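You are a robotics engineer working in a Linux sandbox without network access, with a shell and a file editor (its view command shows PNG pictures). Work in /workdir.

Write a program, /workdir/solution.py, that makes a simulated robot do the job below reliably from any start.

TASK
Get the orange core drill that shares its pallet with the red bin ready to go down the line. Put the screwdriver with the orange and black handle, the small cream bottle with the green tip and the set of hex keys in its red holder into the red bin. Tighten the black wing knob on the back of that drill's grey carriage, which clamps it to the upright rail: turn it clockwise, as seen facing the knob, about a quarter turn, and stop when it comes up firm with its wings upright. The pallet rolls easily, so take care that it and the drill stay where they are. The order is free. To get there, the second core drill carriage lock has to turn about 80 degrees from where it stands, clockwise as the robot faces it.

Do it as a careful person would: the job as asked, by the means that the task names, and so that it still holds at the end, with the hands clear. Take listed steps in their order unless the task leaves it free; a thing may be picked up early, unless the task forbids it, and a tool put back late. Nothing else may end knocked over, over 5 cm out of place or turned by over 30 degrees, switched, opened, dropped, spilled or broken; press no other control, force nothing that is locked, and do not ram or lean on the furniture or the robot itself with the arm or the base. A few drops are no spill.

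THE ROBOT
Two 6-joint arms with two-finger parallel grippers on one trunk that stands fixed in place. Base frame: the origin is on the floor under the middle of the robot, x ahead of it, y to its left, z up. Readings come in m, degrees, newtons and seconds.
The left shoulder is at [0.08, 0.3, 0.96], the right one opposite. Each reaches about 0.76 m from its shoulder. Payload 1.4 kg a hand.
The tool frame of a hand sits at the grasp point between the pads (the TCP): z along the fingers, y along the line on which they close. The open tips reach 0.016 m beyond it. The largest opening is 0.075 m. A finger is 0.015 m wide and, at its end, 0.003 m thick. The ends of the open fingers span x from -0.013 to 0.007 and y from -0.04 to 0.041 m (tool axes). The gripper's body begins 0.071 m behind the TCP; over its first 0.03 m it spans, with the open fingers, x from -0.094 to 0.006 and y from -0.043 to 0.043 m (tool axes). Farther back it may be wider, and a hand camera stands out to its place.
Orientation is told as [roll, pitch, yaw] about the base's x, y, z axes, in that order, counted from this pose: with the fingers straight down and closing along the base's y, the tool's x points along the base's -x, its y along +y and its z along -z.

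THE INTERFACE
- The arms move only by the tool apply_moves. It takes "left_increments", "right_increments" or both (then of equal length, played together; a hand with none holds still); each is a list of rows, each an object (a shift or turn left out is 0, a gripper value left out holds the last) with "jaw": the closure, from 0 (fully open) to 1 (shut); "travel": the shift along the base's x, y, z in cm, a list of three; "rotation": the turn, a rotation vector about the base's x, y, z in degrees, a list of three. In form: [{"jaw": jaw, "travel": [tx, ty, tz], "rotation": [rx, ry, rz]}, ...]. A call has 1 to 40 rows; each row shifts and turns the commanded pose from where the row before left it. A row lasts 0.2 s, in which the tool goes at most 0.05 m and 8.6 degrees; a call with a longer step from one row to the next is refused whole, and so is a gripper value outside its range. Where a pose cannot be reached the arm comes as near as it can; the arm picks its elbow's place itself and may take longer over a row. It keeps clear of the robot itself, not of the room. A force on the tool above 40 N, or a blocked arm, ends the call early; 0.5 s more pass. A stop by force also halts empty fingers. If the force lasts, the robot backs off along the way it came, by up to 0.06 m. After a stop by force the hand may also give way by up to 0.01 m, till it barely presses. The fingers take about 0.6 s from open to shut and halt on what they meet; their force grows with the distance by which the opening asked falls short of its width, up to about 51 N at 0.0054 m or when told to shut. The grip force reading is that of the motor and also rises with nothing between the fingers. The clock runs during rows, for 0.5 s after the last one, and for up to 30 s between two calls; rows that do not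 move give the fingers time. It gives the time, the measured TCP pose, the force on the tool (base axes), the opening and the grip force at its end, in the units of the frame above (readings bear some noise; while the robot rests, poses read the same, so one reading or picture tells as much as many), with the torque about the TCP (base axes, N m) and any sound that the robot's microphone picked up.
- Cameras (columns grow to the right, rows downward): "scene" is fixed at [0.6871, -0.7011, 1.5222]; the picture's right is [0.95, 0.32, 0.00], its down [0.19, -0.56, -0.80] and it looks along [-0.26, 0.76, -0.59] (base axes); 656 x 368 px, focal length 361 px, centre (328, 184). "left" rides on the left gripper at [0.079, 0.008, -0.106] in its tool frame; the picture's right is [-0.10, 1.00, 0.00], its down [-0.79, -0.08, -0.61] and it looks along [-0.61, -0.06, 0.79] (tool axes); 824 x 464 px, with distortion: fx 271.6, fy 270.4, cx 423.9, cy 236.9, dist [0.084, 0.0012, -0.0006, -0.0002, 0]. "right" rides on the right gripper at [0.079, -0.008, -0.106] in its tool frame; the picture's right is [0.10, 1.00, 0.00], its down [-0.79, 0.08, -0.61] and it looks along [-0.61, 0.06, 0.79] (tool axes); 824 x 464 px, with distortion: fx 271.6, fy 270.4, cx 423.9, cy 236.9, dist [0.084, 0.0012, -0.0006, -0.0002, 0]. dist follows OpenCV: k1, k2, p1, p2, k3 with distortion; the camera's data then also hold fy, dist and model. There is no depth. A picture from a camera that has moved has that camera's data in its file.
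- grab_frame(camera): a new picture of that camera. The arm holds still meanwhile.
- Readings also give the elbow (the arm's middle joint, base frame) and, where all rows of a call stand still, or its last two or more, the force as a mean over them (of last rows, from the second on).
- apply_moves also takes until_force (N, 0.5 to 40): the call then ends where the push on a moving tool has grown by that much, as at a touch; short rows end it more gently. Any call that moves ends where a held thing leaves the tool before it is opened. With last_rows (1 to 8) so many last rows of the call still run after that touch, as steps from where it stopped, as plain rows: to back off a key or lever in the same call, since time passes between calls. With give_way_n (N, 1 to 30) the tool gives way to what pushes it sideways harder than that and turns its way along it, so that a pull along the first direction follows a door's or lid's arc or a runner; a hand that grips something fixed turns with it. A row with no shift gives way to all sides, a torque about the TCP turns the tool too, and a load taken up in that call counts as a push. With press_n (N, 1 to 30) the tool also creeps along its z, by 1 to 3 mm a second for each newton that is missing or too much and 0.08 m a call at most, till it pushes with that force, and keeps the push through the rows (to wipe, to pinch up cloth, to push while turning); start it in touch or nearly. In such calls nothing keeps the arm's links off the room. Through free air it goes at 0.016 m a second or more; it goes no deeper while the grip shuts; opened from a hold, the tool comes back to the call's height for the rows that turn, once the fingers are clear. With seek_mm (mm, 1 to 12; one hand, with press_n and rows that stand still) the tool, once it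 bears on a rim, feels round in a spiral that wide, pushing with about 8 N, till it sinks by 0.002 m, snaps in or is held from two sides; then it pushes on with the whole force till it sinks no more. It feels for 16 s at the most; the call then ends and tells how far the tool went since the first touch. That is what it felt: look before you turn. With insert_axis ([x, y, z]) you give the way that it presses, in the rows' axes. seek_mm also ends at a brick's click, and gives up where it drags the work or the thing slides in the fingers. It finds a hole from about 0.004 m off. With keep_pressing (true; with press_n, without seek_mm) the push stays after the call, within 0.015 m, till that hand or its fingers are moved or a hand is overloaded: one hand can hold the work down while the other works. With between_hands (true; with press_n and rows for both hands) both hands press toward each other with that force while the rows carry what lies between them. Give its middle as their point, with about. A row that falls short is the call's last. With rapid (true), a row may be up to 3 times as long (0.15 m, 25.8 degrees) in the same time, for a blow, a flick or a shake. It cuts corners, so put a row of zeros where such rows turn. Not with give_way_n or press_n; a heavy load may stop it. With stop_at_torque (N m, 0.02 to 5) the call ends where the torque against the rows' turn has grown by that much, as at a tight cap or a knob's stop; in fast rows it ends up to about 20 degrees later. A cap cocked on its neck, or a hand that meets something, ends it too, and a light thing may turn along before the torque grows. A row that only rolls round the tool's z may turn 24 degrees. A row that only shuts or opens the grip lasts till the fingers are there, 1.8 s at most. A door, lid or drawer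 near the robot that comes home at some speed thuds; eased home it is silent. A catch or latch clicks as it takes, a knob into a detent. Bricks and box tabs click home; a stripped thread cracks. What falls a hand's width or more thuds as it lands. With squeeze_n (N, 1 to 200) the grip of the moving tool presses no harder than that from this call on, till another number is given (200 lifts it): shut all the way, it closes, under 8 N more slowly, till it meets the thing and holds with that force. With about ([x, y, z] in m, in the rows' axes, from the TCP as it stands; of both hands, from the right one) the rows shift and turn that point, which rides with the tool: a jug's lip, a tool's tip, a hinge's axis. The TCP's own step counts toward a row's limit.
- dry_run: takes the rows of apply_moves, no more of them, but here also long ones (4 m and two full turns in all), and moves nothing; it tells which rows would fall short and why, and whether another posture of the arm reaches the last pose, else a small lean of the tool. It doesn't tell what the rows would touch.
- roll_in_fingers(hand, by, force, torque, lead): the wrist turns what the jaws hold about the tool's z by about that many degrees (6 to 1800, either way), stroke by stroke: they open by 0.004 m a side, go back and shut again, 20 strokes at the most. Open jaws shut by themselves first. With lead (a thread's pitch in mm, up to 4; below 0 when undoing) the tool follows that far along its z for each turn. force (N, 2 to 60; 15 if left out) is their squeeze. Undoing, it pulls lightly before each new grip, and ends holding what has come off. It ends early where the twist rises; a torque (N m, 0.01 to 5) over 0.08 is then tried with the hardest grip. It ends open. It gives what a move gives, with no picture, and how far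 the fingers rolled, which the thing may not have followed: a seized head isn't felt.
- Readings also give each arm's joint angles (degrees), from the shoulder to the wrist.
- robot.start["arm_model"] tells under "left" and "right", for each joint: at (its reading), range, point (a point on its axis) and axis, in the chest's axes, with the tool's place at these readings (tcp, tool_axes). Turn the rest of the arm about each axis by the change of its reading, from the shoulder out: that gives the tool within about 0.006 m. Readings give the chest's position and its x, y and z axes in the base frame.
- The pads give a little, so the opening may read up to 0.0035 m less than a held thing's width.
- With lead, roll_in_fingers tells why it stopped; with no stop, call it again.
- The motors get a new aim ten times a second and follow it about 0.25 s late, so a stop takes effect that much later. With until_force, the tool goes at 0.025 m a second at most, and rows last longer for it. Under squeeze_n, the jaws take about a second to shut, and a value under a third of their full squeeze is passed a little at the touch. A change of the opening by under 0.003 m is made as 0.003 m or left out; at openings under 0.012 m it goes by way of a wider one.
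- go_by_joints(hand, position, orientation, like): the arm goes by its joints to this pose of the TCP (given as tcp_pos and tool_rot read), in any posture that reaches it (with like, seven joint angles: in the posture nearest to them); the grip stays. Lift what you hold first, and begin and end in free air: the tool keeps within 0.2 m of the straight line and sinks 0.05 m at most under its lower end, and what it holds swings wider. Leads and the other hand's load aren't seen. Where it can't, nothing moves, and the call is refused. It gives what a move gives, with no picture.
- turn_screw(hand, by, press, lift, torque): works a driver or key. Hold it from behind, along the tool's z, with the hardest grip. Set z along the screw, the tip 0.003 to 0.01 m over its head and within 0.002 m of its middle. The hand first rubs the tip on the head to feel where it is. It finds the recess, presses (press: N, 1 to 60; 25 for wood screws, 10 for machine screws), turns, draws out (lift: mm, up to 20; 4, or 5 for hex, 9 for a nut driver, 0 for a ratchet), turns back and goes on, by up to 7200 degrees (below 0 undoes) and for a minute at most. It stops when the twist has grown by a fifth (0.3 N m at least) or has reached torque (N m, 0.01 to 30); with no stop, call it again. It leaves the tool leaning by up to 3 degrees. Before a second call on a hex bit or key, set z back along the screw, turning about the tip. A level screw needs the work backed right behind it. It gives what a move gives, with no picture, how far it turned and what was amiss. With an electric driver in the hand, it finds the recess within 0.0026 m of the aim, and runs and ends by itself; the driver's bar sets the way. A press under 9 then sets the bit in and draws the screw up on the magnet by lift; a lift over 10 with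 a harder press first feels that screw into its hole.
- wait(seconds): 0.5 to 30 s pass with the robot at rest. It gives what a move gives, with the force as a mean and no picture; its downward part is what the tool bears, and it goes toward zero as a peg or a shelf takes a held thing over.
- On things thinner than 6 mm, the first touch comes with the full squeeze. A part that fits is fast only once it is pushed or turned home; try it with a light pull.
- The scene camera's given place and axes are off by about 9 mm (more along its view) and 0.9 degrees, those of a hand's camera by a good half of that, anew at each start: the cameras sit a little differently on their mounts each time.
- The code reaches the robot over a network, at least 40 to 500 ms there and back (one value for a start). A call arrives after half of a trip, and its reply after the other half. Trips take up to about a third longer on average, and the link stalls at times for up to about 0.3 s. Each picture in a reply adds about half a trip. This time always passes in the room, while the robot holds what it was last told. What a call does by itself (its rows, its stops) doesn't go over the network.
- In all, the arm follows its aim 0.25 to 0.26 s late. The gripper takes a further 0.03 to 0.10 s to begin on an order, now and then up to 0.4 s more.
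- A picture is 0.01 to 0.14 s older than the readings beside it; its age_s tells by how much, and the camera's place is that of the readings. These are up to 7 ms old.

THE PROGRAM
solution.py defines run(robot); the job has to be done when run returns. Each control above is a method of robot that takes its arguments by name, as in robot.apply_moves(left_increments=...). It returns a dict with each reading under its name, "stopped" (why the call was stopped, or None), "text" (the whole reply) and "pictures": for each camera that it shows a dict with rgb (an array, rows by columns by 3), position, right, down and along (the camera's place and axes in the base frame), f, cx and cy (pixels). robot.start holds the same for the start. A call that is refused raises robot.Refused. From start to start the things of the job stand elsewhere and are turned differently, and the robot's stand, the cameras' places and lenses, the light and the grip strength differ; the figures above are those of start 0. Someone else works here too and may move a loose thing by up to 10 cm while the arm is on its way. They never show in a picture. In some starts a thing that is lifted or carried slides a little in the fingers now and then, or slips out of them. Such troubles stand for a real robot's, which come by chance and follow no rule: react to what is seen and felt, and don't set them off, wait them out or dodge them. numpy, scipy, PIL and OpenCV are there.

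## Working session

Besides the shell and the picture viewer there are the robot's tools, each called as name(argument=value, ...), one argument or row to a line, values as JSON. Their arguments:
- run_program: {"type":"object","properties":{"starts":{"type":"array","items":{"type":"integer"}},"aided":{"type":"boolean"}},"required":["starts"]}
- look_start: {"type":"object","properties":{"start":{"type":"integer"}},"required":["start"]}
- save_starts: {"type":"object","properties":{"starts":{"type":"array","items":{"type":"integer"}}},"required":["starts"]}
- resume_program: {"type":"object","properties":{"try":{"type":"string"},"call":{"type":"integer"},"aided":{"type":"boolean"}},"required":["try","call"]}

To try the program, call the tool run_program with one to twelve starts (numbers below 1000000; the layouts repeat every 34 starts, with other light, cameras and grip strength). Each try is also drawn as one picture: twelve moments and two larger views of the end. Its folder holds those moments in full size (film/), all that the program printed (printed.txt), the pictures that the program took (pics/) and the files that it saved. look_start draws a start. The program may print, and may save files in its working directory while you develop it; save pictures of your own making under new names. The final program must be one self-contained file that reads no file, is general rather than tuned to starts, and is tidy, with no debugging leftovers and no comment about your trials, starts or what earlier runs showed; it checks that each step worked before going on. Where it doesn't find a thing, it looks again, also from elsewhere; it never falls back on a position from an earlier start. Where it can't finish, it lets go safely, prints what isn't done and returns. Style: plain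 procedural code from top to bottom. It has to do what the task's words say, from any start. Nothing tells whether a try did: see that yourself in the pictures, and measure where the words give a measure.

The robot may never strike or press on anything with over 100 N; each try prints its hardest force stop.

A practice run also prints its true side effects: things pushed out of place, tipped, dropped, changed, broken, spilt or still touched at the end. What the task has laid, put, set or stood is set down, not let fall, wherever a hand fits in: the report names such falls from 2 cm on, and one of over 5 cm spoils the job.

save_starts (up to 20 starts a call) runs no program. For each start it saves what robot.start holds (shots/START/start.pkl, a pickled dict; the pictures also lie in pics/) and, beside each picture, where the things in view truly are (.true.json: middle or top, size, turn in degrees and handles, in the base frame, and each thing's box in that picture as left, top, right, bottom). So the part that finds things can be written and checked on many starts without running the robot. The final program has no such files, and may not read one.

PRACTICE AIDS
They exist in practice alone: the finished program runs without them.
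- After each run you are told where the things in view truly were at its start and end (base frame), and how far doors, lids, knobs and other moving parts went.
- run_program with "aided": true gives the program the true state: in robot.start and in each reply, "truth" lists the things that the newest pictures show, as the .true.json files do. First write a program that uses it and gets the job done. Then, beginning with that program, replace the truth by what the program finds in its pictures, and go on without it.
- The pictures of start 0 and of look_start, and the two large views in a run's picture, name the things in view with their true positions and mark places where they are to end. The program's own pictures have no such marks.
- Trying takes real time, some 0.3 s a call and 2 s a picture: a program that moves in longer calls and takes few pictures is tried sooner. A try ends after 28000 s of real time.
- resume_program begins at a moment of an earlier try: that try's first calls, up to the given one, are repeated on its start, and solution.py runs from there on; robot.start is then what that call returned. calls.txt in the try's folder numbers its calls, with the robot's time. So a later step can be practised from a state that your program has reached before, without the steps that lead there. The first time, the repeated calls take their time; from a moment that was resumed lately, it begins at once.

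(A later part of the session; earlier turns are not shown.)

```bash
cd /workdir; cat src/40_planning.py src/50_moving.py
```

```text
# ---------------------------------------------------------------- choosing grips and spots

# A grip and a spot are each made from six choices between -1 and 1, and rated by a cost: about 1
# for each margin that is just ample, and UNUSABLE or more where one is too small.
UNUSABLE = 100
RELAY_COST = 2.5
HOVER = 0.09
RELEASE_GAP = 0.006
TRUNK = (frame([0.02, 0, 0.87]), (0.12, 0.42, 0.04), False)
WHERE_THINGS_MAY_BE = (frame([0.65, 0, MAT_Z]), (0.3, 0.5, 0.125), False)
WHERE_DRILLS_MAY_BE = (frame([0.86, 0, 1.1]), (0.3, 1.0, 0.5), False)
# The part of the pallet that things may be put on, about the drill's origin.
FREE_MIDDLE, FREE_HALF = np.array([-0.04, -0.01]), np.array([0.22, 0.3])


def other_hand(hand):
    return "left" if hand == "right" else "right"


def tool_now(job, hand):
    return tool_pose(hand, job.flaws[hand], job.joints[hand])


def obstacles(job, hand, without=(), into_bin=False):
    """The solids that a hand has to keep clear of; the other arm counts as parked."""
    other = other_hand(hand)
    elbow, _, tool = arm_frames(other, job.flaws[other], mirrored(other, PARKED))
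    boxes = [TRUNK, (tool @ frame([-0.01, 0, -0.125]), (0.125, 0.055, 0.145), False),
             (elbow @ frame([-0.04, 0, 0.12], STANDING), (0.19, 0.06, 0.06), True)]
    for name in job.pose.keys() - job.lost - {job.held, *without}:
        if name != "bin":
            boxes += solids(name, job.pose[name])
        else:
            boxes += solids(name, job.pose[name])[1:] if into_bin else [(job.pose[name], BIN_SIZE / 2, False)]
    return boxes + [WHERE_DRILLS_MAY_BE] * ("drill" in job.lost)


def tightness(margin, ample, least):
    return np.where(margin > least, (ample / np.maximum(margin, least))**2, UNUSABLE + 20 * (least - margin) / ample)


def joint_cost(joints):
    margin = np.minimum(joints - LOWEST, HIGHEST - joints) * [1, 1, 0.35, 1, 1, 1]
    return tightness(margin.min(-1), 7 * DEG, 2.5 * DEG)


def arm_clearance(job, hand, joints, opening, boxes):
    """How near the arm comes to the solids or the mat; the fingers may come close to the mat."""
    points = arm_points(hand, job.flaws[hand], joints, opening)
    over_mat = points[..., 2] - MAT_Z + np.where(ARM_RADII > 0, -0.004, 0.012)
    return (np.minimum(distance(points, boxes), over_mat) - ARM_RADII).min(-1)


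def raised(tool, height):
    """The tool lifted, at first in the plane of its pads so that they slide off what is between them."""
    across = tool[..., :3, 1]
    return frame(Z * height - across * across[..., 2:] * np.minimum(height, 0.03)) @ tool


def visit_cost(job, hand, tools, openings, boxes, cost, tries):
    """The given costs plus that of coming down to each tool pose; only the most hopeful are tried."""
    low = joints_for(hand, job.flaws[hand], tools)
    high = joints_for(hand, job.flaws[hand], raised(tools, HOVER))
    cost = cost + np.maximum(joint_cost(low), joint_cost(high))
    tried = np.argsort(cost + rng.uniform(0, 4, len(cost)))[:tries]
    room = np.minimum(arm_clearance(job, hand, low[tried], openings[tried], boxes),
                      arm_clearance(job, hand, high[tried], openings[tried], boxes) - 0.006)
    short = norm((tool_pose(hand, job.flaws[hand], low[tried]) - tools[tried])[:, :3, 3], axis=1)
    total = np.full(len(cost), np.inf)
    total[tried] = cost[tried] + tightness(room, 0.008, 0.002) + short / 0.0003
    return total


def any_choices(count):
    return rng.uniform(-1, 1, (count, 6))


def subset(options, index):
    return SimpleNamespace(**{key: values[index] for key, values in vars(options).items()})


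def fittest(options, count):
    return subset(options, np.argsort(options.cost + rng.uniform(0, 2, len(options.cost)))[:count])


def polish(rate, choices, costs, generations=14):
    """The cheapest row of choices that breeding from the best of these comes to, and its cost."""
    for _ in range(generations):
        best = np.argsort(costs)[:20]
        parents = choices[rng.choice(best, (3, 120))]
        noise = rng.normal(size=parents[0].shape) * (rng.random(parents[0].shape) < 0.4)
        children = np.clip(parents[0] + (parents[1] - parents[2]) * rng.uniform(-1, 0.7, (120, 1)).clip(0)
                           + noise * 0.3 * 0.05**rng.random((120, 1)), -1, 1)
        choices, costs = np.r_[choices[best], children], np.r_[costs[best], rate(children)]
    return choices[[costs.argmin()]], costs.min()


def seated(name, in_hand):
    """Where a thing lies in the tool's frame once the shutting fingers have squared and centred it."""
    axis = in_hand[..., :3, 0]
    along = -(in_hand[..., :3, 3] * axis).sum(-1, keepdims=True)
    pinched = (in_hand[..., :3, 3] + along * axis) * [1, 0, 1]
    square = unit(axis * [1, 0, 1])
    axes = swing(axis, square) @ in_hand[..., :3, :3]
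    if name == "hex keys":
        roll = np.arctan2(axes[..., 1, 2], axes[..., 1, 1])
        axes = axes @ about(X, (roll + np.pi / 4) % (np.pi / 2) - np.pi / 4)
    return frame(pinched - along * square, axes)


def make_grips(name, pose, choices):
    """Ways to grip a thing that lies so: its pose in the tool's frame, its width and the opening."""
    along, tilt, side, skew, lean, gap = choices.T
    axis, standing = pose[:3, 0], pose[2, 0] > 0.7
    along, tilt = np.interp(along, (-1, 1), THINGS[name].span), (10 + 62 * tilt) * DEG
    skew, lean = DEG * np.array([45 * skew**3, 30 * lean**3]) * (not standing)
    heading = heading_of(pose)
    axes = (about(Z, np.pi * side if standing else heading + np.pi * (side > 0) + skew)
            @ about(X, lean) @ about(Y, np.pi - tilt))
    low, high = extent(name, (swing(axis, Z) if standing else about(Z, -heading)) @ pose[:3, :3])
    width = np.full(len(choices), high[1] - low[1])
    opening = np.minimum(width + 0.026 + 0.013 * gap, FULL_OPENING)
    tools = frame(pose[:3, 3] + np.outer(along, axis) + 0.003 * axes[..., 0], axes)
    rise = np.maximum(underside(name, pose) + 0.003 - placed(tools, finger_points(opening))[..., 2].min(-1), 0)
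    tools, own = raised(tools, rise[:, None]), solids(name, pose)
    room = np.minimum(distance(placed(tools, finger_points(opening)), own).min(-1),
                      (distance(placed(tools, PALM[:, :3]), own) - PALM[:, 3]).min(-1))
    awry = (skew / (14 * DEG))**2 + (lean / THINGS[name].lean)**2
    cost = tightness(room, 0.007, 0.003) + awry + (rise / 0.009)**4 + (tilt / (80 * DEG))**2 + choices[:, 0]**2
    return SimpleNamespace(choices=choices, grip=inv(tools) @ pose, width=width, opening=opening, awry=awry, cost=cost)


def make_picks(job, hand, name, choices, without=()):
    """Grips on a thing where it lies, with the cost of taking it so included."""
    pose = job.pose[name]
    grips, boxes = make_grips(name, pose, choices), obstacles(job, hand, [name, *without], over_bin(job, pose))
    grips.cost = visit_cost(job, hand, pose @ inv(grips.grip), grips.opening, boxes, grips.cost, 1000)
    return grips


def make_spots(job, name, goal, choices):
    """Poses in which to let a thing go, in the bin or on the pallet, at rest or very near it."""
    yaw, pitch, roll, drop = choices[:, 2:].T
    lying = goal.rest[2, 0] < 0.7
    tipped = about(Y, 20 * DEG * pitch**3 * lying) @ about(X, 25 * DEG * roll**3 * lying)
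    axes = about(Z, 1.1 * np.pi * yaw) @ tipped @ goal.rest
    low, high = extent(name, axes)
    height = 0.0015 - low[:, 2] + 0.035 * np.maximum(drop, 0)**2 * (lying and goal.into_bin)
    slack = (BIN_ROOM if goal.into_bin else FREE_HALF) - (high - low)[:, :2] / 2
    off = choices[:, :2] * np.maximum(slack - 0.004, 0)
    floor = (job.pose["bin"] @ frame((BIN_WALL - BIN_SIZE[2] / 2) * Z) if goal.into_bin
             else job.pose["drill"] @ frame([*FREE_MIDDLE, 0]))
    poses = floor @ frame(np.c_[off - (high + low)[:, :2] / 2, height], axes)
    fall = height + extent(name, goal.rest)[0][2]
    cost = (fall / 0.009)**2 + 8 * (fall > 0.017) + (name == "bottle" and lying) * 6
    if goal.into_bin:
        cost += tightness((slack - np.abs(off)).min(-1), 0.009, 0.002)
        for other in set(TO_PUT_AWAY) - job.lost - {name}:
            # A lying thing may come to rest on another.
            sunk = frame(-0.009 * Z * lying) @ job.pose[other]
            cost += tightness(gap_between(name, poses, other, sunk), 0.005, 0.001) if over_bin(job, sunk) else 0
    else:
        room = distance(placed(poses, OUTLINE[name]), obstacles(job, "left", [name])).min(-1)
        cost += tightness(room, 0.02, 0.01) + (fall / 0.006)**2 + goal.outlook(poses)
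    return SimpleNamespace(choices=choices, pose=poses, cost=cost)


def gap_between(name, poses, other, its_pose):
    return np.minimum(distance(placed(poses, OUTLINE[name]), solids(other, its_pose)).min(-1),
                      distance(placed(inv(poses) @ its_pose, OUTLINE[other]), solids(name, frame())).min(-1))


def move_cost(job, hand, name, goal, grips, spots, tries=1500):
    """The cost of each grip and spot, and of setting the thing down so."""
    cost = grips.cost + spots.cost + 3 * goal.into_bin * grips.awry
    return visit_cost(job, hand, spots.pose @ inv(seated(name, grips.grip)), grips.width + 2 * RELEASE_GAP,
                      obstacles(job, hand, [name], goal.into_bin), cost, tries)


def pairs_of(grips, spots, count=12000):
    return rng.integers(len(grips.cost), size=count), rng.integers(len(spots.cost), size=count)


def best_move(job, name, picks, goal):
    """The cheapest hand, grip and spot that get a thing to a goal."""
    plans, spots = [], fittest(make_spots(job, name, goal, any_choices(4000)), 800)
    for hand, grips in picks.items():
        i, j = pairs_of(grips, spots)
        choices, cost = polish(
            lambda rows: move_cost(job, hand, name, goal, make_picks(job, hand, name, rows[:, :6]),
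                                   make_spots(job, name, goal, rows[:, 6:])),
            np.c_[grips.choices[i], spots.choices[j]], move_cost(job, hand, name, goal, subset(grips, i), subset(spots, j)))
        grip = subset(make_grips(name, job.pose[name], choices[:, :6]), 0)
        spot = make_spots(job, name, goal, choices[:, 6:]).pose[0]
        plans.append(SimpleNamespace(
            name=name, hand=hand, goal=goal, grip=grip.grip, width=grip.width, opening=grip.opening, cost=cost,
            choices=choices[0, 6:], spot=spot, release=spot @ inv(seated(name, grip.grip)), blocked=[]))
    return cheapest(plans)


def cheapest(plans):
    return min(plans, key=lambda plan: plan.cost, default=SimpleNamespace(cost=np.inf))


def possible_picks(job, name, without=()):
    """For each hand that can take a thing, its best grips."""
    picks = {}
    for hand in HANDS:
        grips = make_picks(job, hand, name, any_choices(4000), without)
        if grips.cost.min() > 12:
            choices, _ = polish(lambda rows: make_picks(job, hand, name, rows, without).cost,
                                grips.choices, grips.cost, 30)
            noise = 0.1 * any_choices(600) * np.linspace(0, 1, 600)[:, None]
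            grips = make_picks(job, hand, name, np.clip(choices + noise, -1, 1), without)
        if grips.cost.min() < UNUSABLE:
            picks[hand] = fittest(grips, min(400, (grips.cost < UNUSABLE).sum()))
    return picks


def resting(name, pose):
    """The ways to set a thing down that now lies so: its axes, with its length along x or upright."""
    axes = about(Z, -heading_of(pose)) @ pose[:3, :3]
    flat = max(about(X, np.arange(4) * np.pi / 2), key=lambda rest: (rest * axes).sum())
    if name != "hex keys":
        flat = swing(axes[:, 0], X) @ axes
    return [STANDING] * (name == "bottle") + [flat] * int(axes[2, 0] < 0.7)


def bin_goal(rest):
    return SimpleNamespace(into_bin=True, rest=rest)


def pallet_goal(rest, outlook=lambda poses: 0):
    """A place on the pallet; the outlook is the cost of going on from each pose."""
    return SimpleNamespace(into_bin=False, rest=rest, outlook=outlook)


def relay_goal(job, name, rest):
    """A place on the pallet from which the thing is easy to get into the bin, or else nearer to it."""
    inside = fittest(make_spots(job, name, bin_goal(rest), any_choices(4000)), 800)
    spots = fittest(make_spots(job, name, pallet_goal(rest), any_choices(1500) * [1, 1, 1, 0, 0, 0]), 500)
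    onward = np.full(len(spots.cost), np.inf)
    for hand in HANDS:
        grips = fittest(make_grips(name, frame(axes=rest), any_choices(1500)), 800)
        i, j = pairs_of(grips, inside)
        grips = subset(grips, i)
        grips.cost = move_cost(job, hand, name, bin_goal(rest), grips, subset(inside, j))
        grips = fittest(grips, 40)
        i, j = pairs_of(grips, spots)
        np.minimum.at(onward, j, visit_cost(job, hand, spots.pose[j] @ inv(grips.grip)[i], grips.opening[i],
                                            obstacles(job, hand, [name]), grips.cost[i], 3000))

    def outlook(poses):
        off = sum((((poses[:, None] - spots.pose)[..., :2, column] / scale)**2).sum(-1)
                  for column, scale in ((0, 0.2), (3, 0.025)))
        return np.minimum((0.7 * onward + off).min(1), 30 + 50 * norm(poses[:, :2, 3] - job.pose["bin"][:2, 3], axis=1))
    return pallet_goal(rest, outlook)


def aside_goal(job, name, away_from):
    """A place on the pallet well away from another thing, and toward the bin."""
    def outlook(poses):
        apart = distance(poses[:, :3, 3], solids(away_from, job.pose[away_from]))
        near_bin = distance(poses[:, :3, 3], solids("bin", job.pose["bin"]))
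        return tightness(apart, 0.12, 0.06) + tightness(near_bin, 0.05, 0.02) + 5 * near_bin
    return pallet_goal(resting(name, job.pose[name])[0], outlook)


def plan_toward_bin(job, name, picks):
    """The best way to put a thing into the bin, or else to a spot from which that can be done."""
    rests = resting(name, job.pose[name])
    direct = cheapest([best_move(job, name, picks, bin_goal(rest)) for rest in rests])
    reluctance = RELAY_COST * (1 + 2 * job.relays[name])
    if direct.cost < 7 + reluctance or not picks:
        return direct
    relay = best_move(job, name, picks, relay_goal(job, name, rests[0]))
    return relay if relay.cost + reluctance < direct.cost else direct


def ease_of(picks):
    return min([grips.cost.min() for grips in picks.values()], default=UNUSABLE)


def plan_next(job, to_do):
    """The next thing to move, and how. The long screwdriver goes in first and the tall bottle last."""
    for name in to_do:
        picks = possible_picks(job, name)
        for other in to_do if ease_of(picks) > 8 else ():
            if other != name and job.relays[other] < 3 and ease_of(possible_picks(job, name, [other])) < ease_of(picks) - 5:
                aside = best_move(job, other, possible_picks(job, other), aside_goal(job, other, name))
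                if aside.cost < min(ease_of(picks) + 3, 25):
                    return aside
        plan = plan_toward_bin(job, name, picks)
        if plan.cost < UNUSABLE:
            return plan
    raise Setback("no way to move the next thing was found")


def refit_spot(job, plan, goal):
    """Fits the plan's spot anew to how the thing now lies in the fingers; whether there is a usable one."""
    boxes = obstacles(job, plan.hand, [plan.name], goal.into_bin)

    def rate(rows):
        spots = make_spots(job, plan.name, goal, rows)
        change = difference(spots.pose, plan.spot)
        cost = spots.cost + np.minimum((norm(change[:, :3], axis=1) / 0.03)**2 + (norm(change[:, 3:], axis=1) / 0.4)**2, 5)
        for spot in plan.blocked:
            cost += 8 * (norm((spots.pose - spot)[:, :2, 3], axis=1) < 0.025)
        return visit_cost(job, plan.hand, spots.pose @ inv(job.grip), np.full(len(rows), plan.width + 2 * RELEASE_GAP),
                          boxes, cost, 600)
    choices = np.r_[[plan.choices], any_choices(2500)]
    choices, plan.cost = polish(rate, choices, rate(choices))
    if plan.cost < UNUSABLE:
        plan.goal, plan.choices, plan.spot = goal, choices[0], make_spots(job, plan.name, goal, choices).pose[0]
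        plan.release = plan.spot @ inv(job.grip)
    return plan.cost < UNUSABLE
# ---------------------------------------------------------------- moving and looking

# How far each joint stays behind its aim by friction, and the torque that turns it by a radian.
FRICTION = np.array([0.28, 0.85, 0.4, 0.25, 0.35, 0.33]) * DEG
JOINT_STIFFNESS = np.array([80, 80, 80, 10, 10, 10])


class Setback(Exception):
    """A step didn't work; the job goes on from a fresh look."""


def read_tool(reply, hand):
    axes = Rotation.from_euler("xyz", reply[hand + "_tool_rot"], degrees=True).as_matrix()
    return frame(reply[hand + "_tcp_pos"], axes * [-1, 1, -1])


def note_readings(job, reply):
    for hand in HANDS:
        job.joints[hand] = joints_for(hand, NO_FLAWS, read_tool(reply, hand))
        job.opening[hand] = reply[hand + "_grip_width"]
    job.readings = reply
    if job.held:
        job.pose[job.held] = tool_now(job, job.holder) @ job.grip


def send(job, hand, rows, **options):
    """Runs rows on one arm; why they were stopped, or None."""
    try:
        reply = job.robot.apply_moves(**{hand + "_increments": rows}, **options)
    except job.robot.Refused as refusal:
        raise Setback(f"a move was refused: {refusal}") from refusal
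    note_readings(job, reply)
    if reply["stopped"]:
        job.aim[hand], job.sag[hand] = job.joints[hand], np.zeros(6)
    if reply["stopped"] or "out of reach" in reply["text"]:
        job.unsure.add(hand)
    return reply["stopped"]


def reset_aim(job, hand):
    """Makes an arm's present pose its aim, from which rows count; a stop leaves that aim unknown."""
    job.unsure.discard(hand)
    position, orientation, like = (list(job.readings[hand + key]) for key in ("_tcp_pos", "_tool_rot", "_joint angles"))
    with suppress(job.robot.Refused):
        reply = job.robot.go_by_joints(hand=hand, position=position, orientation=orientation, like=like)
        job.aim[hand], job.sag[hand] = joints_for(hand, NO_FLAWS, read_tool(job.readings, hand)), np.zeros(6)
        note_readings(job, reply)


def rows_along(hand, aims, pace):
    """Even rows along a line of joint aims, and the aim at the end of each."""
    dense = np.vstack([np.linspace(a, b, 12, endpoint=False) for a, b in zip(aims, aims[1:])] + [aims[-1]])
    tools = tool_pose(hand, NO_FLAWS, dense)
    steps = difference(tools[1:], tools[:-1])
    lengths = np.maximum(norm(steps[:, :3], axis=1) / 0.042, norm(steps[:, 3:], axis=1) / (7.5 * DEG))
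    along = np.r_[0, np.cumsum(lengths + 1e-9)]
    marks = np.linspace(0, along[-1], int(along[-1] / pace) + 2)
    ends = np.transpose([np.interp(marks, along, joint) for joint in dense.T])
    tools = tool_pose(hand, NO_FLAWS, ends)
    return [{"travel": (100 * step[:3]).tolist(), "rotation": (step[3:] / DEG).tolist()}
            for step in difference(tools[1:], tools[:-1])], ends[1:]


def sag(job, hand, joints):
    """How far the weight of what a hand carries turns each joint."""
    if hand != job.holder:
        return np.zeros(6)
    balance = job.grip @ frame(np.mean(THINGS[job.held].span) * X)
    heights = (tool_pose(hand, NO_FLAWS, joints + 0.001 * np.eye(7, 6, -1)) @ balance)[:, 2, 3]
    return THINGS[job.held].weight * (heights[0] - heights[1:]) / 0.001 / JOINT_STIFFNESS


def drive(job, hand, path, pace=1.0, friction=FRICTION, **options):
    """Leads an arm through joint waypoints, making up for friction and sag; why it was stopped, or None."""
    aims, last = [job.aim[hand]], job.joints[hand]
    lead = job.aim[hand] + job.sag[hand] - last
    for joints in path:
        lead = np.where(np.abs(joints - last) > 0.08 * DEG, friction * np.sign(joints - last), lead)
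        job.sag[hand] = sag(job, hand, joints)
        aims += [last + lead - sag(job, hand, last), joints + lead - job.sag[hand]]
        last = joints
    rows, ends = rows_along(hand, aims, pace)
    for first in range(0, len(rows), 39):
        job.aim[hand] = ends[first:first + 39][-1]
        stopped = send(job, hand, rows[first:first + 39] + [{}], **options)
        if stopped:
            return stopped
    return None


def move(job, hand, path, pace=1.0, friction=FRICTION):
    stopped = drive(job, hand, path, pace, friction)
    if stopped:
        raise Setback(f"the {hand} arm was stopped")


def line_to(job, hand, tool):
    """Joint waypoints that take the tool straight to a pose, as far as the joints allow."""
    start = tool_now(job, hand)
    step = difference(tool, start)
    shares = np.linspace(0, 1, int(norm(step[:3]) / 0.02 + norm(step[3:]) / 0.15) + 2)[1:]
    path = joints_for(hand, job.flaws[hand], nudged(start, np.outer(shares, step)))
    return np.clip(path, LOWEST - 2 * DEG, HIGHEST + DEG)


def glide(job, hand, tool, pace=0.4, corrections=0):
    """Moves the tool straight to a pose, and then makes up for what it falls short."""
    job.way_out.setdefault(hand, tool_now(job, hand)[:3, 3])
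    path = line_to(job, hand, tool)
    move(job, hand, path, pace)
    for _ in range(corrections):
        error = difference(tool, tool_now(job, hand))
        if norm(error[:3]) + 0.1 * norm(error[3:]) < 0.0022:
            break
        lead = (job.aim[hand] + job.sag[hand] - job.joints[hand]) * np.sign(path[-1] - job.joints[hand])
        move(job, hand, path[-1:], pace, np.clip(lead, 0.8 * FRICTION, 1.8 * FRICTION))


def way_clearance(job, hand, joints, boxes):
    """How near the arm and what it holds come to the solids."""
    room = arm_clearance(job, hand, joints, job.opening[hand], boxes)
    if hand == job.holder:
        load = placed(tool_pose(hand, job.flaws[hand], joints) @ job.grip, OUTLINE[job.held])
        room = np.minimum(room, np.minimum(distance(load, boxes), load[..., 2] - MAT_Z).min(-1))
    return room


def travel(job, hand, goal):
    """Takes an arm to these joints by the shortest of some ways that keep well clear of everything."""
    job.way_out.pop(hand, None)
    if hand in job.unsure:
        reset_aim(job, hand)
    start, boxes = job.joints[hand], obstacles(job, hand) + [WHERE_THINGS_MAY_BE] * bool(job.lost - {"knob"})
    if np.abs(goal - start).max() < 1.5 * DEG:
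        return
    ends = way_clearance(job, hand, np.array([start, goal]), boxes)
    bends = np.array([start + (goal - start) * share for share in (1 / 3, 2 / 3)])
    best, spread = None, np.array([15, 15, 15, 15, 12, 20]) * DEG
    for count in (1, 120, 120, 120, 120):
        detours = rng.normal(size=(count, 2, 6)) * 0.7 + rng.normal(size=(count, 1, 6)) * 0.7
        detours *= spread * rng.random((count, 1, 1)) * (np.arange(count) > 0)[:, None, None]
        vias = np.clip(bends + detours, LOWEST + 3 * DEG, HIGHEST - 3 * DEG)
        corners = np.concatenate([np.tile(start, (count, 1, 1)), vias, np.tile(goal, (count, 1, 1))], 1)
        joints = np.linspace(corners[:, :-1], corners[:, 1:], 10, axis=2)
        lengths = norm(np.diff(corners, axis=1) * [1, 1, 1, 0.6, 0.5, 0.3], axis=2)
        room = way_clearance(job, hand, joints, boxes)
        costs = (lengths * (1 + np.mean((np.maximum(0.04 - room, 0) / 0.01)**2, 2))).sum(1)
        costs += 1e3 * np.maximum(min(0.015, ends.min() - 0.001) - room.min((1, 2)), 0)
        best = costs.argmin()
        bends = vias[best]
        if room[best].min() > 0.04:
            break
    if room[best].min() < min(0.004, ends.min() - 0.004):
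        raise Setback(f"the {hand} arm has no clear way")
    move(job, hand, [*bends, goal], 0.8 if job.held else 1.0)


def park(job, hand):
    travel(job, hand, mirrored(hand, PARKED))


def set_opening(job, hand, opening, squeeze=200):
    if opening == 0 or abs(opening - job.opening[hand]) > 0.003:
        send(job, hand, [{"jaw": float(np.clip(1 - opening / FULL_OPENING, 0, 1))}], squeeze_n=squeeze)


def snap(job, hand):
    view = add_view(job, hand, job.robot.grab_frame(camera=hand)["pictures"][hand])
    job.joints[hand] = view.joints
    return view


def look(job, hand):
    """Takes a picture, and brings the calibration and all loose things up to date with it."""
    view = snap(job, hand)
    link_view(job, len(job.views) - 1, 8, 6)
    calibrate(job, 2)
    if job.held:
        job.pose[job.held] = tool_now(job, job.holder) @ job.grip
        follow(job, job.held, view)
        job.grip = inv(tool_now(job, job.holder)) @ job.pose[job.held]
    contents = {name: inv(job.pose["bin"]) @ job.pose[name] for name in TO_PUT_AWAY if in_bin(job, name)}
    for name in ("bin", *TO_PUT_AWAY[::-1]):
        if name in contents:
            job.pose[name] = job.pose["bin"] @ contents[name]
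        if name not in job.lost and name != job.held:
            follow(job, name, view)
    return view
```

```bash
cd /workdir; cat src/60_job.py; cat dev/hook.py dev/build.sh dev/sum.py dev/load.py; ls dev runs
```

```text
# ---------------------------------------------------------------- getting to know the pallet

# Joint angles for views of the pallet from many sides, all short of the drill and above the things.
SURVEY = ((-15, 18, 88, 77, -9, 69), (-34, 29, 61, 63, -31, 39), (-38, 35, 54, 66, -1, 82),
          (-27, 30, 81, 74, 1, -51), (-21, 19, 70, 63, 9, -84), (-10, 13, 120, -17, 38, -79),
          (-3, 9, 145, -40, 25, -75))


def begin(robot):
    """All that is known about the job, as it stands at the start."""
    job = SimpleNamespace(
        robot=robot, joints={}, opening={}, unsure=set(), way_out={},
        mount={}, fit={}, flaws={}, calibrated=False, views=[], mat_colour=dict.fromkeys(HANDS, np.full(3, 0.2)),
        pose={}, lost=set(THINGS), doubts=Counter(), relays=Counter(), held=None, holder=None, grip=None, plan=None)
    note_readings(job, robot.start)
    job.aim, job.sag = dict(job.joints), dict.fromkeys(HANDS, np.zeros(6))
    for hand in HANDS:
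        picture = robot.start["pictures"][hand]
        job.mount[hand] = inv(read_tool(robot.start, hand)) @ read_camera(picture)
        job.fit[hand], job.flaws[hand] = NO_FLAWS, NO_FLAWS
        add_view(job, hand, picture)
    return job


def go_to_lookout(job, hand, degrees):
    """Takes an arm to these joint angles, with its fingers shut so that they hide little."""
    park(job, other_hand(hand))
    travel(job, hand, mirrored(hand, degrees))
    if hand != job.holder and job.opening[hand] > 0.003:
        set_opening(job, hand, 0, 20)


def survey(job):
    """Looks over the pallet with both hands, calibrates the arms, and finds the things."""
    drive(job, "right", [mirrored("right", PARKED)])
    for hand in HANDS:
        for degrees in SURVEY:
            try:
                go_to_lookout(job, hand, degrees)
                snap(job, hand)
            except Setback as setback:
                recover(job, setback)
    for reach in (20, 5):
        for index in range(len(job.views)):
            link_view(job, index, reach, 8)
        calibrate(job, 5)
    job.calibrated = True
    seek_lost(job, job.views)


def seek_lost(job, views):
    for name in ("bin", "drill", "knob", *TO_PUT_AWAY[::-1]):
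        guide = {"bin": None, "knob": "drill"}.get(name, "bin")
        if name in job.lost and guide not in job.lost:
            usable = [view for view in views if name != "knob" or faces_knob(job, view)]
            if usable and search(job, name, usable) and name == "knob":
                job.pose["drill"][:2, 3] = job.pose["knob"][:2, 3]


def faces_knob(job, view):
    return unit(job.pose["drill"][:3, 3] + KNOB_HEIGHT * Z - view.camera[:3, 3])[0] > 0.7


def look_around(job, wanted):
    """Looks from one new place after another, as long as any of the wanted things is lost."""
    views = []
    for hand in sorted(HANDS, key=lambda hand: hand != job.holder):
        for degrees in SURVEY[::-1] if "knob" in wanted else SURVEY:
            if not job.lost & wanted:
                return
            go_to_lookout(job, hand, degrees + rng.uniform(-3, 3, 6))
            views.append(look(job, hand))
            seek_lost(job, views)


def recover(job, setback):
    """Takes each hand back to where it last stood in free air."""
    print(f"Trying again: {setback}.")
    if job.held and job.opening[job.holder] < 0.015:
        job.lost.add(job.held)
        job.held = job.holder = None
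    for hand, position in job.way_out.items():
        drive(job, hand, line_to(job, hand, frame(position, tool_now(job, hand)[:3, :3])), 0.4)
    job.way_out.clear()


# ---------------------------------------------------------------- the knob

KNOB_OPENING = 0.036
FIRM = 0.35
# The wings' angles at which the torque is felt.
TWIST_STAGES = np.r_[25, 50, 75:112:4] * DEG


def wing_angle(job):
    """How far the knob's wings are turned clockwise from level."""
    return np.arctan2(job.pose["knob"][2, 1], job.pose["knob"][1, 1])


def knob_tool(job, back=0.0, onward=0.0):
    """The tool's pose for pinching the knob's wings, drawn back along its stem or turned on with it."""
    axes = about(X, onward) @ hand_axes(0, np.pi / 2, -np.pi / 2)
    return job.pose["knob"] @ frame(-(0.006 + back) * X, axes) @ frame(0.004 * X)


def look_at_knob(job, hand):
    follow(job, "knob", look(job, hand))
    if "knob" in job.lost:
        raise Setback("the knob isn't where it was")
    job.pose["drill"][:2, 3] = job.pose["knob"][:2, 3]


def reach_for_knob(job):
    """Brings the open fingers of the hand that can best turn the knob around its wings."""
    way = knob_tool(job, 0, np.linspace(-wing_angle(job), 105 * DEG - wing_angle(job), 6))
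    hand = min(HANDS, key=lambda hand: joint_cost(joints_for(hand, job.flaws[hand], way)).max())
    park(job, other_hand(hand))
    set_opening(job, hand, KNOB_OPENING)
    travel(job, hand, joints_for(hand, job.flaws[hand], knob_tool(job, 0.08)))
    for back in (0.035, 0.0):
        look_at_knob(job, hand)
        glide(job, hand, knob_tool(job, back), 0.35, 2)
    return hand


def twist_knob(job, hand):
    """Pinches the wings, turns them clockwise and lets go; whether they came up firm near upright."""
    set_opening(job, hand, 0, 35)
    start, turned, firm = wing_angle(job), 0.0, False
    for stage in TWIST_STAGES[TWIST_STAGES > min(start, np.pi / 2)]:
        if firm or not 0.003 < job.opening[hand] < 0.016:
            break
        arc = knob_tool(job, 0, np.linspace(turned, stage - start, 5)[1:])
        stopped = drive(job, hand, joints_for(hand, job.flaws[hand], arc), 0.4, stop_at_torque=2 * FIRM)
        turned, firm = stage - start, bool(stopped) or -job.readings[hand + "_torque"][0] > FIRM
    set_opening(job, hand, KNOB_OPENING)
    job.pose["knob"] = job.pose["knob"] @ frame(axes=about(X, min(turned, np.pi / 2 - start)))
    glide(job, hand, tool_now(job, hand) @ frame(-0.06 * Z))
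    return firm and start + turned > 85 * DEG


def tighten_knob(job):
    """Whether the knob was turned until it came up firm with its wings upright."""
    for _ in range(5):
        try:
            look_around(job, {"knob"})
            if "knob" in job.lost:
                continue
            hand = reach_for_knob(job)
            firm = twist_knob(job, hand)
            look_at_knob(job, hand)
            if firm and wing_angle(job) > 82 * DEG:
                return True
        except Setback as setback:
            recover(job, setback)
    return False


# ---------------------------------------------------------------- putting things away

def look_for_changes(job, hand):
    """Looks again, and gives the step up if something has been moved or is gone."""
    known = {"bin", *still_out(job)} - job.lost
    look(job, hand)
    if known & job.lost:
        raise Setback(f"the place of the {min(known & job.lost)} has changed")


def check_hold(job):
    if job.opening[job.holder] < 0.015:
        raise Setback(f"the {job.held} slipped out")


def pick_up(job, plan):
    name, hand = plan.name, plan.hand
    park(job, other_hand(hand))
    set_opening(job, hand, plan.opening)
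    travel(job, hand, joints_for(hand, job.flaws[hand], raised(job.pose[name] @ inv(plan.grip), HOVER)))
    for height in (0.04, 0.0):
        look_for_changes(job, hand)
        tool = job.pose[name] @ inv(plan.grip)
        joints = joints_for(hand, job.flaws[hand], tool)
        if np.any(joints < LOWEST) or np.any(joints > HIGHEST):
            raise Setback(f"the {name} can't be reached that way")
        glide(job, hand, raised(tool, height), 0.35, 2 * (height == 0))
    set_opening(job, hand, 0, THINGS[name].squeeze)
    if abs(job.opening[hand] - plan.width) > 0.009:
        set_opening(job, hand, plan.opening)
        job.lost.add(name)
        raise Setback(f"the fingers missed the {name}")
    job.held, job.holder, job.grip = name, hand, seated(name, inv(tool_now(job, hand)) @ job.pose[name])
    glide(job, hand, frame(HOVER * Z) @ tool_now(job, hand), 0.5)
    check_hold(job)


def over_spot(plan, height):
    return frame(height * Z) @ plan.release


def carry(job, plan):
    """Brings the thing over its spot, which is fitted to what is seen from there."""
    hand = plan.hand
    for _ in range(5):
        travel(job, hand, joints_for(hand, job.flaws[hand], over_spot(plan, HOVER)))
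        check_hold(job)
        look(job, hand)
        if "bin" in job.lost:
            raise Setback("the place of the bin has changed")
        if not (refit_spot(job, plan, plan.goal) or refit_spot(job, plan, pallet_goal(plan.goal.rest))):
            break
        step = difference(over_spot(plan, HOVER), tool_now(job, hand))
        if norm(step[:3]) + 0.1 * norm(step[3:]) < 0.035:
            return
    raise Setback(f"no spot for the {plan.name} was found")


def set_down(job, plan):
    """Lowers the thing, lets what is under it take its weight, and lets go."""
    name, hand = plan.name, plan.hand
    glide(job, hand, over_spot(plan, 0.075), 0.35, 2)
    glide(job, hand, over_spot(plan, 0), 0.25, 1)
    check_hold(job)
    if (tool_now(job, hand) - over_spot(plan, 0))[2, 3] > min(0.014 + 0.008 * len(plan.blocked), 0.035):
        plan.blocked.append(plan.spot)
        raise Setback(f"something was in the way of the {name}")
    job.held = job.holder = None
    move(job, hand, [job.joints[hand]])
    job.pose[name] = at_rest(name, tool_now(job, hand) @ job.grip, plan.goal.rest, MAT_Z + BIN_WALL * plan.goal.into_bin)
    set_opening(job, hand, job.opening[hand] + 2 * RELEASE_GAP + 0.001)
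    glide(job, hand, raised(tool_now(job, hand), 0.03))
    glide(job, hand, frame((HOVER - 0.03) * Z) @ tool_now(job, hand), 0.7)
    job.relays[name] += not plan.goal.into_bin
    look(job, hand)


def still_out(job):
    return [name for name in TO_PUT_AWAY if not in_bin(job, name)]


def move_one_thing(job):
    look_around(job, {"bin", "drill", *TO_PUT_AWAY})
    if job.lost & {"bin", "drill"}:
        raise Setback("the bin or the drill wasn't found")
    if not job.held:
        job.plan = plan_next(job, [name for name in still_out(job) if name not in job.lost])
        pick_up(job, job.plan)
    carry(job, job.plan)
    set_down(job, job.plan)


def put_things_away(job):
    """Goes on until all is in the bin, or the same setback keeps coming up."""
    setbacks = Counter()
    for _ in range(50):
        if not still_out(job) or max(setbacks.values(), default=0) == 5:
            return
        try:
            move_one_thing(job)
            setbacks.clear()
        except Setback as setback:
            setbacks[str(setback)] += 1
            recover(job, setback)


def withdraw(job):
    """Sets down whatever is still held, right where it is, and parks the arms."""
    if job.held:
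        hand, height = job.holder, underside(job.held, job.pose[job.held]) - MAT_Z
        drive(job, hand, line_to(job, hand, frame(-height * Z) @ tool_now(job, hand)), 0.3, until_force=10)
        job.held = job.holder = None
        set_opening(job, hand, job.opening[hand] + 2 * RELEASE_GAP)
        drive(job, hand, line_to(job, hand, raised(tool_now(job, hand), HOVER)), 0.4)
    for hand in HANDS:
        park(job, hand)


def run(robot):
    job, knob_is_tight = begin(robot), False
    try:
        survey(job)
        knob_is_tight = tighten_knob(job)
        put_things_away(job)
        withdraw(job)
    except Setback as setback:
        print(f"Stopping here: {setback}.")
    for name in still_out(job):
        print(f"Not done: putting the {name} into the bin.")
    if not knob_is_tight:
        print("Not done: tightening the knob.")


# ================================================================ DEV HOOK
import pickle, time, traceback, copy
_L = open('log.txt', 'w'); _T0 = time.time(); _TR = {}; _J = [None]; _RGB = []; _NOW = [0]
np.set_printoptions(precision=1, suppress=True, linewidth=200)
_NAMES = {'hex key set': 'hex keys', 'threadlock bottle': 'bottle', 'cross screwdriver': 'screwdriver', 'parts bin': 'bin', 'second core drill carriage lock': 'knob'}
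def _log(*a): print(f'[{_NOW[0]:5.0f}]', *a, file=_L, flush=True)
class _Robot:
    def __init__(s, r): s.r = r; s.start = r.start; s.Refused = r.Refused; s.n = 0; s._truth(r.start)
    def _truth(s, rep):
        _NOW[0] = rep.get('time_s', _NOW[0]) or _NOW[0]
        for t in rep.get('truth') or []:
            n = _NAMES.get(t['name'])
            if n:
                old = _TR.get(n); _TR[n] = t
                if old and n != getattr(_J[0], 'held', None) and (norm(np.subtract(old['centre'], t['centre'])) > 0.0025 or abs(old.get('now', 0) - t.get('now', 0)) > 0.5):
                    _log('   TRUTH moved', n, np.subtract(t['centre'], old['centre']) * 1000, 'tilt', t.get('tilt'), t.get('now', ''))
    def __getattr__(s, k):
        def f(**kw):
            rep = getattr(s.r, k)(**kw); s.n += 1; s._truth(rep); s.last = rep
            if rep.get('stopped'): _log('   STOPPED', rep['stopped'])
            snd = [l for l in rep.get('text', '').split('\n') if 'sound' in l.lower() or 'heard' in l.lower()]
            if snd: _log('   ', snd)
            if k == 'grab_frame': _RGB.append(next(iter(rep['pictures'].values()))['rgb'])
            return rep
        return f
def _err(job, n):
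    p = job.pose.get(n)
    if p is None or n in job.lost: return f'{n[:4]} LOST'
    yaw = np.degrees(np.arctan2(p[1, 0], p[0, 0])); t = _TR.get(n)
    if n == 'knob': yaw = np.degrees(np.arctan2(p[2, 1], p[1, 1]))
    if t is None: return f'{n[:4]} @{p[0,3]*1e3:.0f},{p[1,3]*1e3:.0f},{p[2,3]*1e3:.0f} {yaw:.0f}'
    e = (p[:3, 3] - t['centre']) * 1000
    a = yaw - (t['now'] - 90) if n == 'knob' else (yaw - t['yaw'] - 90 * (n == 'bin') + 90) % 180 - 90
    return f'{n[:4]} {e[0]:.0f},{e[1]:.0f},{e[2]:.0f}' + (f' {a:.1f}' if abs(p[2, 0]) < .7 else '')
def _overlay(job,view,rgb):
    im=cv2.cvtColor(rgb,cv2.COLOR_RGB2BGR); eye=view.camera[:3,3]; ways=np.float32(view.camera[:3,:3])@ray_grid(view.lens,view.shape); D=np.full(ways.shape[1],np.inf); L=np.zeros(len(D),int)
    for k,(n,p) in enumerate(job.pose.items()):
        if n in job.lost: continue
        d,pt=cast([q for q in THINGS[n].parts if q.paint>CLUTTER],p,eye,ways); L=np.where(d<D,pt.astype(int)+20*k,L); D=np.minimum(d,D)
    L=np.where(view.colours==UNSEEN,-1,L).reshape(232,412); e=np.zeros(L.shape,bool); e[:-1]|=L[:-1]!=L[1:]; e[:,:-1]|=L[:,:-1]!=L[:,1:]
    r,c=np.nonzero(e); im[2*r+1,2*c+1]=im[2*r,2*c+1]=im[2*r+1,2*c]=(255,255,0)
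    return im
def _wrap(name, after=None, before=None):
    f = globals()[name]
    def g(*a, **k):
        if before: before(*a, **k)
        r = f(*a, **k)
        if after: after(r, *a, **k)
        return r
    globals()[name] = g
def _state(job): return ' | '.join(_err(job, n) for n in THINGS if n != 'drill')
def _after_look(view, job, hand, *a):
    i = len(job.views) - 1
    _log(f'look {i} {hand} links {len(view.links)} play {np.abs(view.play).max():.1f}:', _state(job), f'grip {job.grip[:3,3]*1000}' if job.held else '')
    cv2.imwrite(f'look{i:03d}.jpg', _overlay(job, view, _RGB[-1]), [1, 88])
def _after_survey(r, job):
    _log('survey', [len(v.links) for v in job.views], _state(job), 'drill yaw', np.degrees(job.pose['drill'][1, 0]).round(1) if 'drill' in job.pose else None)
    for h in HANDS: _log('  fit', h, job.fit[h])
    cv2.imwrite('survey.jpg', np.vstack([np.hstack([_overlay(job, job.views[i + 2], _RGB[i]) for i in row]) for row in ((1, 4), (5, 8), (11, 12))]), [1, 85])
def _after_plan(p, job, *a):
    if p is None: return _log('PLAN none')
    tool = p.spot @ inv(p.grip)
    _log(f'PLAN call {job.robot.n} {p.name} {p.hand} bin={p.goal.into_bin} cost {p.cost:.1f} tilt {np.degrees(np.arctan2(-tool[2,0],-tool[2,2])):.0f} open {p.opening*1000:.0f} spot', p.spot[:3, 3] * 1000, f'drop {(p.spot[2,3]+extent(p.name,p.goal.rest)[0][2]-MAT_Z-.003*p.goal.into_bin)*1000:.0f}')
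def _after_glide(r, job, hand, tool, *a, **k):
    e = difference(tool_now(job, hand), tool); _log('  glide', hand, tool[:3, 3] * 1000, 'err', e[:3] * 1000, f'{np.degrees(norm(e[3:])):.1f}', 'F', job.robot.last.get(hand + '_ft_force'), f'w {job.opening[hand]*1000:.1f}')
_wrap('begin', lambda job, *a: _J.__setitem__(0, job)); _wrap('look', _after_look); _wrap('survey', _after_survey)
_wrap('plan_next', _after_plan); _wrap('refit_spot', lambda r, job, p, g: _after_plan(p, job)); _wrap('glide', _after_glide)
_wrap('set_opening', lambda r, job, hand, o, *a: _log(f'  jaw {hand} {o*1000:.0f} -> {job.opening[hand]*1000:.1f}'))
_wrap('search', lambda r, job, n, views, *a: _log('  search', n, len(views), r) if job.calibrated and (r or len(views) > 1 or n not in job.lost) else None)
_wrap('recover', before=lambda job, s: _log('SETBACK call', job.robot.n, s))
_SN = []; _DR = []
def _snapshot(job, name, view):
    _SN.append(dict(name=name, view=len(job.views) - 1, camera=view.camera.copy(), pose=copy.deepcopy(job.pose), lost=set(job.lost), held=job.held, holder=job.holder, joints=dict(job.joints), flaws=dict(job.flaws), truth=copy.deepcopy(_TR)))
def _snap_after(r, job, name, view): _SN[-1]['after'] = None if name in job.lost else job.pose[name].copy()
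_wrap('follow', _snap_after, _snapshot)
_wrap('add_view', lambda v, job, hand, p: (setattr(v, 'opening', job.opening[hand]), setattr(v, 'read', p['position']), setattr(v, 'calibrated', job.calibrated), setattr(v, 'meta', {k: x for k, x in p.items() if k != 'rgb'}), cv2.imwrite(f'raw{len(job.views)-1:03d}.png', np.uint8(p['rgb'])[..., ::-1])))
_send = send
def send(job, hand, rows, **o):
    before = job.joints[hand]; aim = job.aim[hand]; r = _send(job, hand, rows, **o)
    _DR.append(dict(t=_NOW[0], hand=hand, before=before, aim=aim, joints=job.joints[hand], sag=job.sag[hand], held=job.held if job.holder == hand else None, grip=job.grip, rows=rows, stopped=r, F=job.robot.last.get(hand + '_ft_force'), M=job.robot.last.get(hand + '_torque'), text=job.robot.last['text']))
    return r
_wrap('look_at_knob', lambda r, job, hand: _log('  knob', _err(job, 'knob'), 'true', _TR.get('knob', {}).get('now')))
_run = run
def run(robot):
    try:
        _run(_Robot(robot))
    except Exception:
        _log(traceback.format_exc()); print(traceback.format_exc()[-200:])
    job = _J[0]; _log('END', _state(job), f'real {time.time()-_T0:.0f} cpu {time.process_time():.0f} views {len(job.views)}')
    job.robot = job.plan = None; job.snapshots = _SN; job.drives = _DR
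    for v in job.views: v.texture = v.bare = v.shade = v.ways = v.colours = None
    import gzip; pickle.dump(job, gzip.open('job.pkl.gz', 'wb', 1))
#!/bin/bash
cd /workdir; python - "$@" <<'P'
import glob,sys
s='\n\n\n'.join(open(f).read().strip('\n') for f in sorted(glob.glob('src/*.py')))+'\n'
if sys.argv[1:]: s+=''.join(open(f'dev/{a}.py').read() for a in sys.argv[1:])
open('solution.py','w').write(s); compile(s,'s','exec'); print(len(s.split('\n')),'lines')
P
import sys,glob,re
for d in sorted(glob.glob(f'/workdir/runs/{sys.argv[1]}_*')):
    L=open(d+'/log.txt').read().split('\n'); print('==',d.split('/')[-1])
    for i,l in enumerate(L):
        if re.search(r'SETBACK|STOPPED|Traceback|Error|thud|sound|heard',l): print(l[:170])
        m=re.search(r'TRUTH moved (?!knob)(\S+( keys)?) \[(.*?)\] tilt (\d+)',l)
        if m and (max(abs(float(x)) for x in m.group(3).split())>12 or m.group(1)=='bin'): print(l[:170])
        m=re.search(r'glide.*err \[(.*?)\]',l)
        if m and max(abs(float(x)) for x in m.group(1).split())>9: print(l[:170])
        if 'END' in l: print(l[:190])
    print('   plans:',' | '.join(f'{m[0][:3]}{m[1][0]}{"B" if m[2]=="True" else "m"} c{m[3]} d{m[4]}' for m in re.findall(r'PLAN call \d+ (.*?) (left|right) bin=(\w+) cost (\S+).*drop (\S+)','\n'.join(L))))
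import sys,time,glob,pickle,os; sys.path.insert(0,'/workdir/dev')
for f in sorted(glob.glob('/workdir/src/*.py')): exec(compile(open(f).read(),f,'exec'))
from truth import truth
from mont import mont
np.set_printoptions(precision=2,suppress=True,linewidth=170)
def true_poses(s):
    T=truth(s); P={}
    for n,k in (('bin','bin'),('bottle','bottle'),('hex keys','keys'),('screwdriver','driver')):
        t=T[k]; R=about(Z,(t['yaw']+90*(n=='bin'))*DEG); P[n]=frame(t['centre'],R@STANDING if n=='bottle' else R)
    k=T['knob']['centre']; P['drill']=frame([k[0],k[1],MAT_Z],about(Z,0.02)); return P
def perr(n,p,t):
    a=np.degrees(np.arctan2(p[1,0],p[0,0])-np.arctan2(t[1,0],t[0,0])); m=180 if n=='bin' else 360
    return f"{n[:4]} {(p[:3,3]-t[:3,3])[0]*1000:.0f},{(p[:3,3]-t[:3,3])[1]*1000:.0f},"+(f"{(a+m/2)%m-m/2:.1f}" if n!='bottle' else f'up{p[2,0]:.1f}')
def overlay(job,view,rgb):
    im=cv2.cvtColor(rgb,cv2.COLOR_RGB2BGR); eye=view.camera[:3,3]; ways=np.float32(view.camera[:3,:3])@ray_grid(view.lens,view.shape); D=np.full(ways.shape[1],np.inf); L=np.zeros(len(D),int)
    for k,(n,p) in enumerate(job.pose.items()):
        if n in job.lost: continue
        d,pt=cast([q for q in THINGS[n].parts if q.paint>CLUTTER],p,eye,ways); L=np.where(d<D,pt.astype(int)+20*k,L); D=np.minimum(d,D)
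    L=np.where(view.colours==UNSEEN,-1,L).reshape(232,412); e=np.zeros(L.shape,bool); e[:-1]|=L[:-1]!=L[1:]; e[:,:-1]|=L[:,:-1]!=L[:,1:]
    r,c=np.nonzero(e); im[2*r+1,2*c+1]=im[2*r,2*c+1]=im[2*r+1,2*c]=(255,255,0)
    return im
def load_job(run):
    import gzip,json
    job=pickle.load(gzip.open(f'/workdir/runs/{run}/job.pkl.gz')); files=sorted(glob.glob(f'/workdir/runs/{run}/pics/*_left.png')+glob.glob(f'/workdir/runs/{run}/pics/*_right.png'))
    pics=[dict(json.load(open(f[:-3]+'json')),rgb=cv2.imread(f)[...,::-1].copy()) for f in files]
    return job,pics
def load_run(run):
    """job with views rebuilt from the run's pictures, and their rgbs"""
    job,pics=load_job(run); old=job.views; job.views=[]; job.mat_colour=dict.fromkeys(HANDS,np.full(3,0.2)); job.doubts=Counter(); rgbs=[]; op=dict(job.opening)
    for i,v in enumerate(old):
        p=dict(v.meta,rgb=cv2.imread(f'/workdir/runs/{run}/raw{i:03d}.png')[...,::-1].copy()) if hasattr(v,'meta') else min(pics,key=lambda p:norm(np.array(p['position'])-v.read)); job.opening[v.hand]=v.opening; job.calibrated=v.calibrated
        w=add_view(job,v.hand,p); w.camera=v.camera; w.play=v.play; w.links=v.links; w.opening=v.opening; w.real=norm(np.array(p['position'])-v.read)<2e-4; rgbs.append(p['rgb'])
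    job.opening=op; return job,rgbs
def restore(job,sn):
    job.pose=dict(sn['pose']); job.lost=set(sn['lost']); job.held=sn['held']; job.holder=sn['holder']; job.joints=dict(sn['joints']); job.flaws=dict(sn['flaws']); v=job.views[sn['view']]; v.camera=sn['camera']; return v
dev:
base.py
bias.py
bstat.py
bstat2.py
bstat3.py
build.sh
cam.py
cases.py
cls.py
design.py
drill.py
drill2.py
drill3.py
e1.py
e2.py
e3.py
errfit.py
find.py
ftest.py
ftsum.py
held.py
hook.py
kexp.py
kin.py
knob1.py
knob2.py
lay.py
load.py
mkcases.py
mkheld.py
mont.py
mosaic.py
near.py
plantest.py
r8.py
reg.py
resync.py
sagfit.py
sub.py
sum.py
t.py
t2.py
truth.py
v1.py
v2.py
v3.py
v4.py
v5.py
v6.py
v7.py
v8.py

runs:
002_start1
004_start0
005_start0
006_start10
006_start12
006_start2
007_start15
007_start17
008_start0
008_start2
009_start12
009_start16
010_start12
010_start16
011_start10
011_start17
011_start2
011_start21
011_start30
011_start9
012_start9
013_start1
013_start17
013_start3
013_start4
013_start5
013_start6
013_start7
013_start9
014_start0
014_start11
014_start13
014_start14
014_start15
014_start18
014_start19
014_start20
014_start22
014_start8
```

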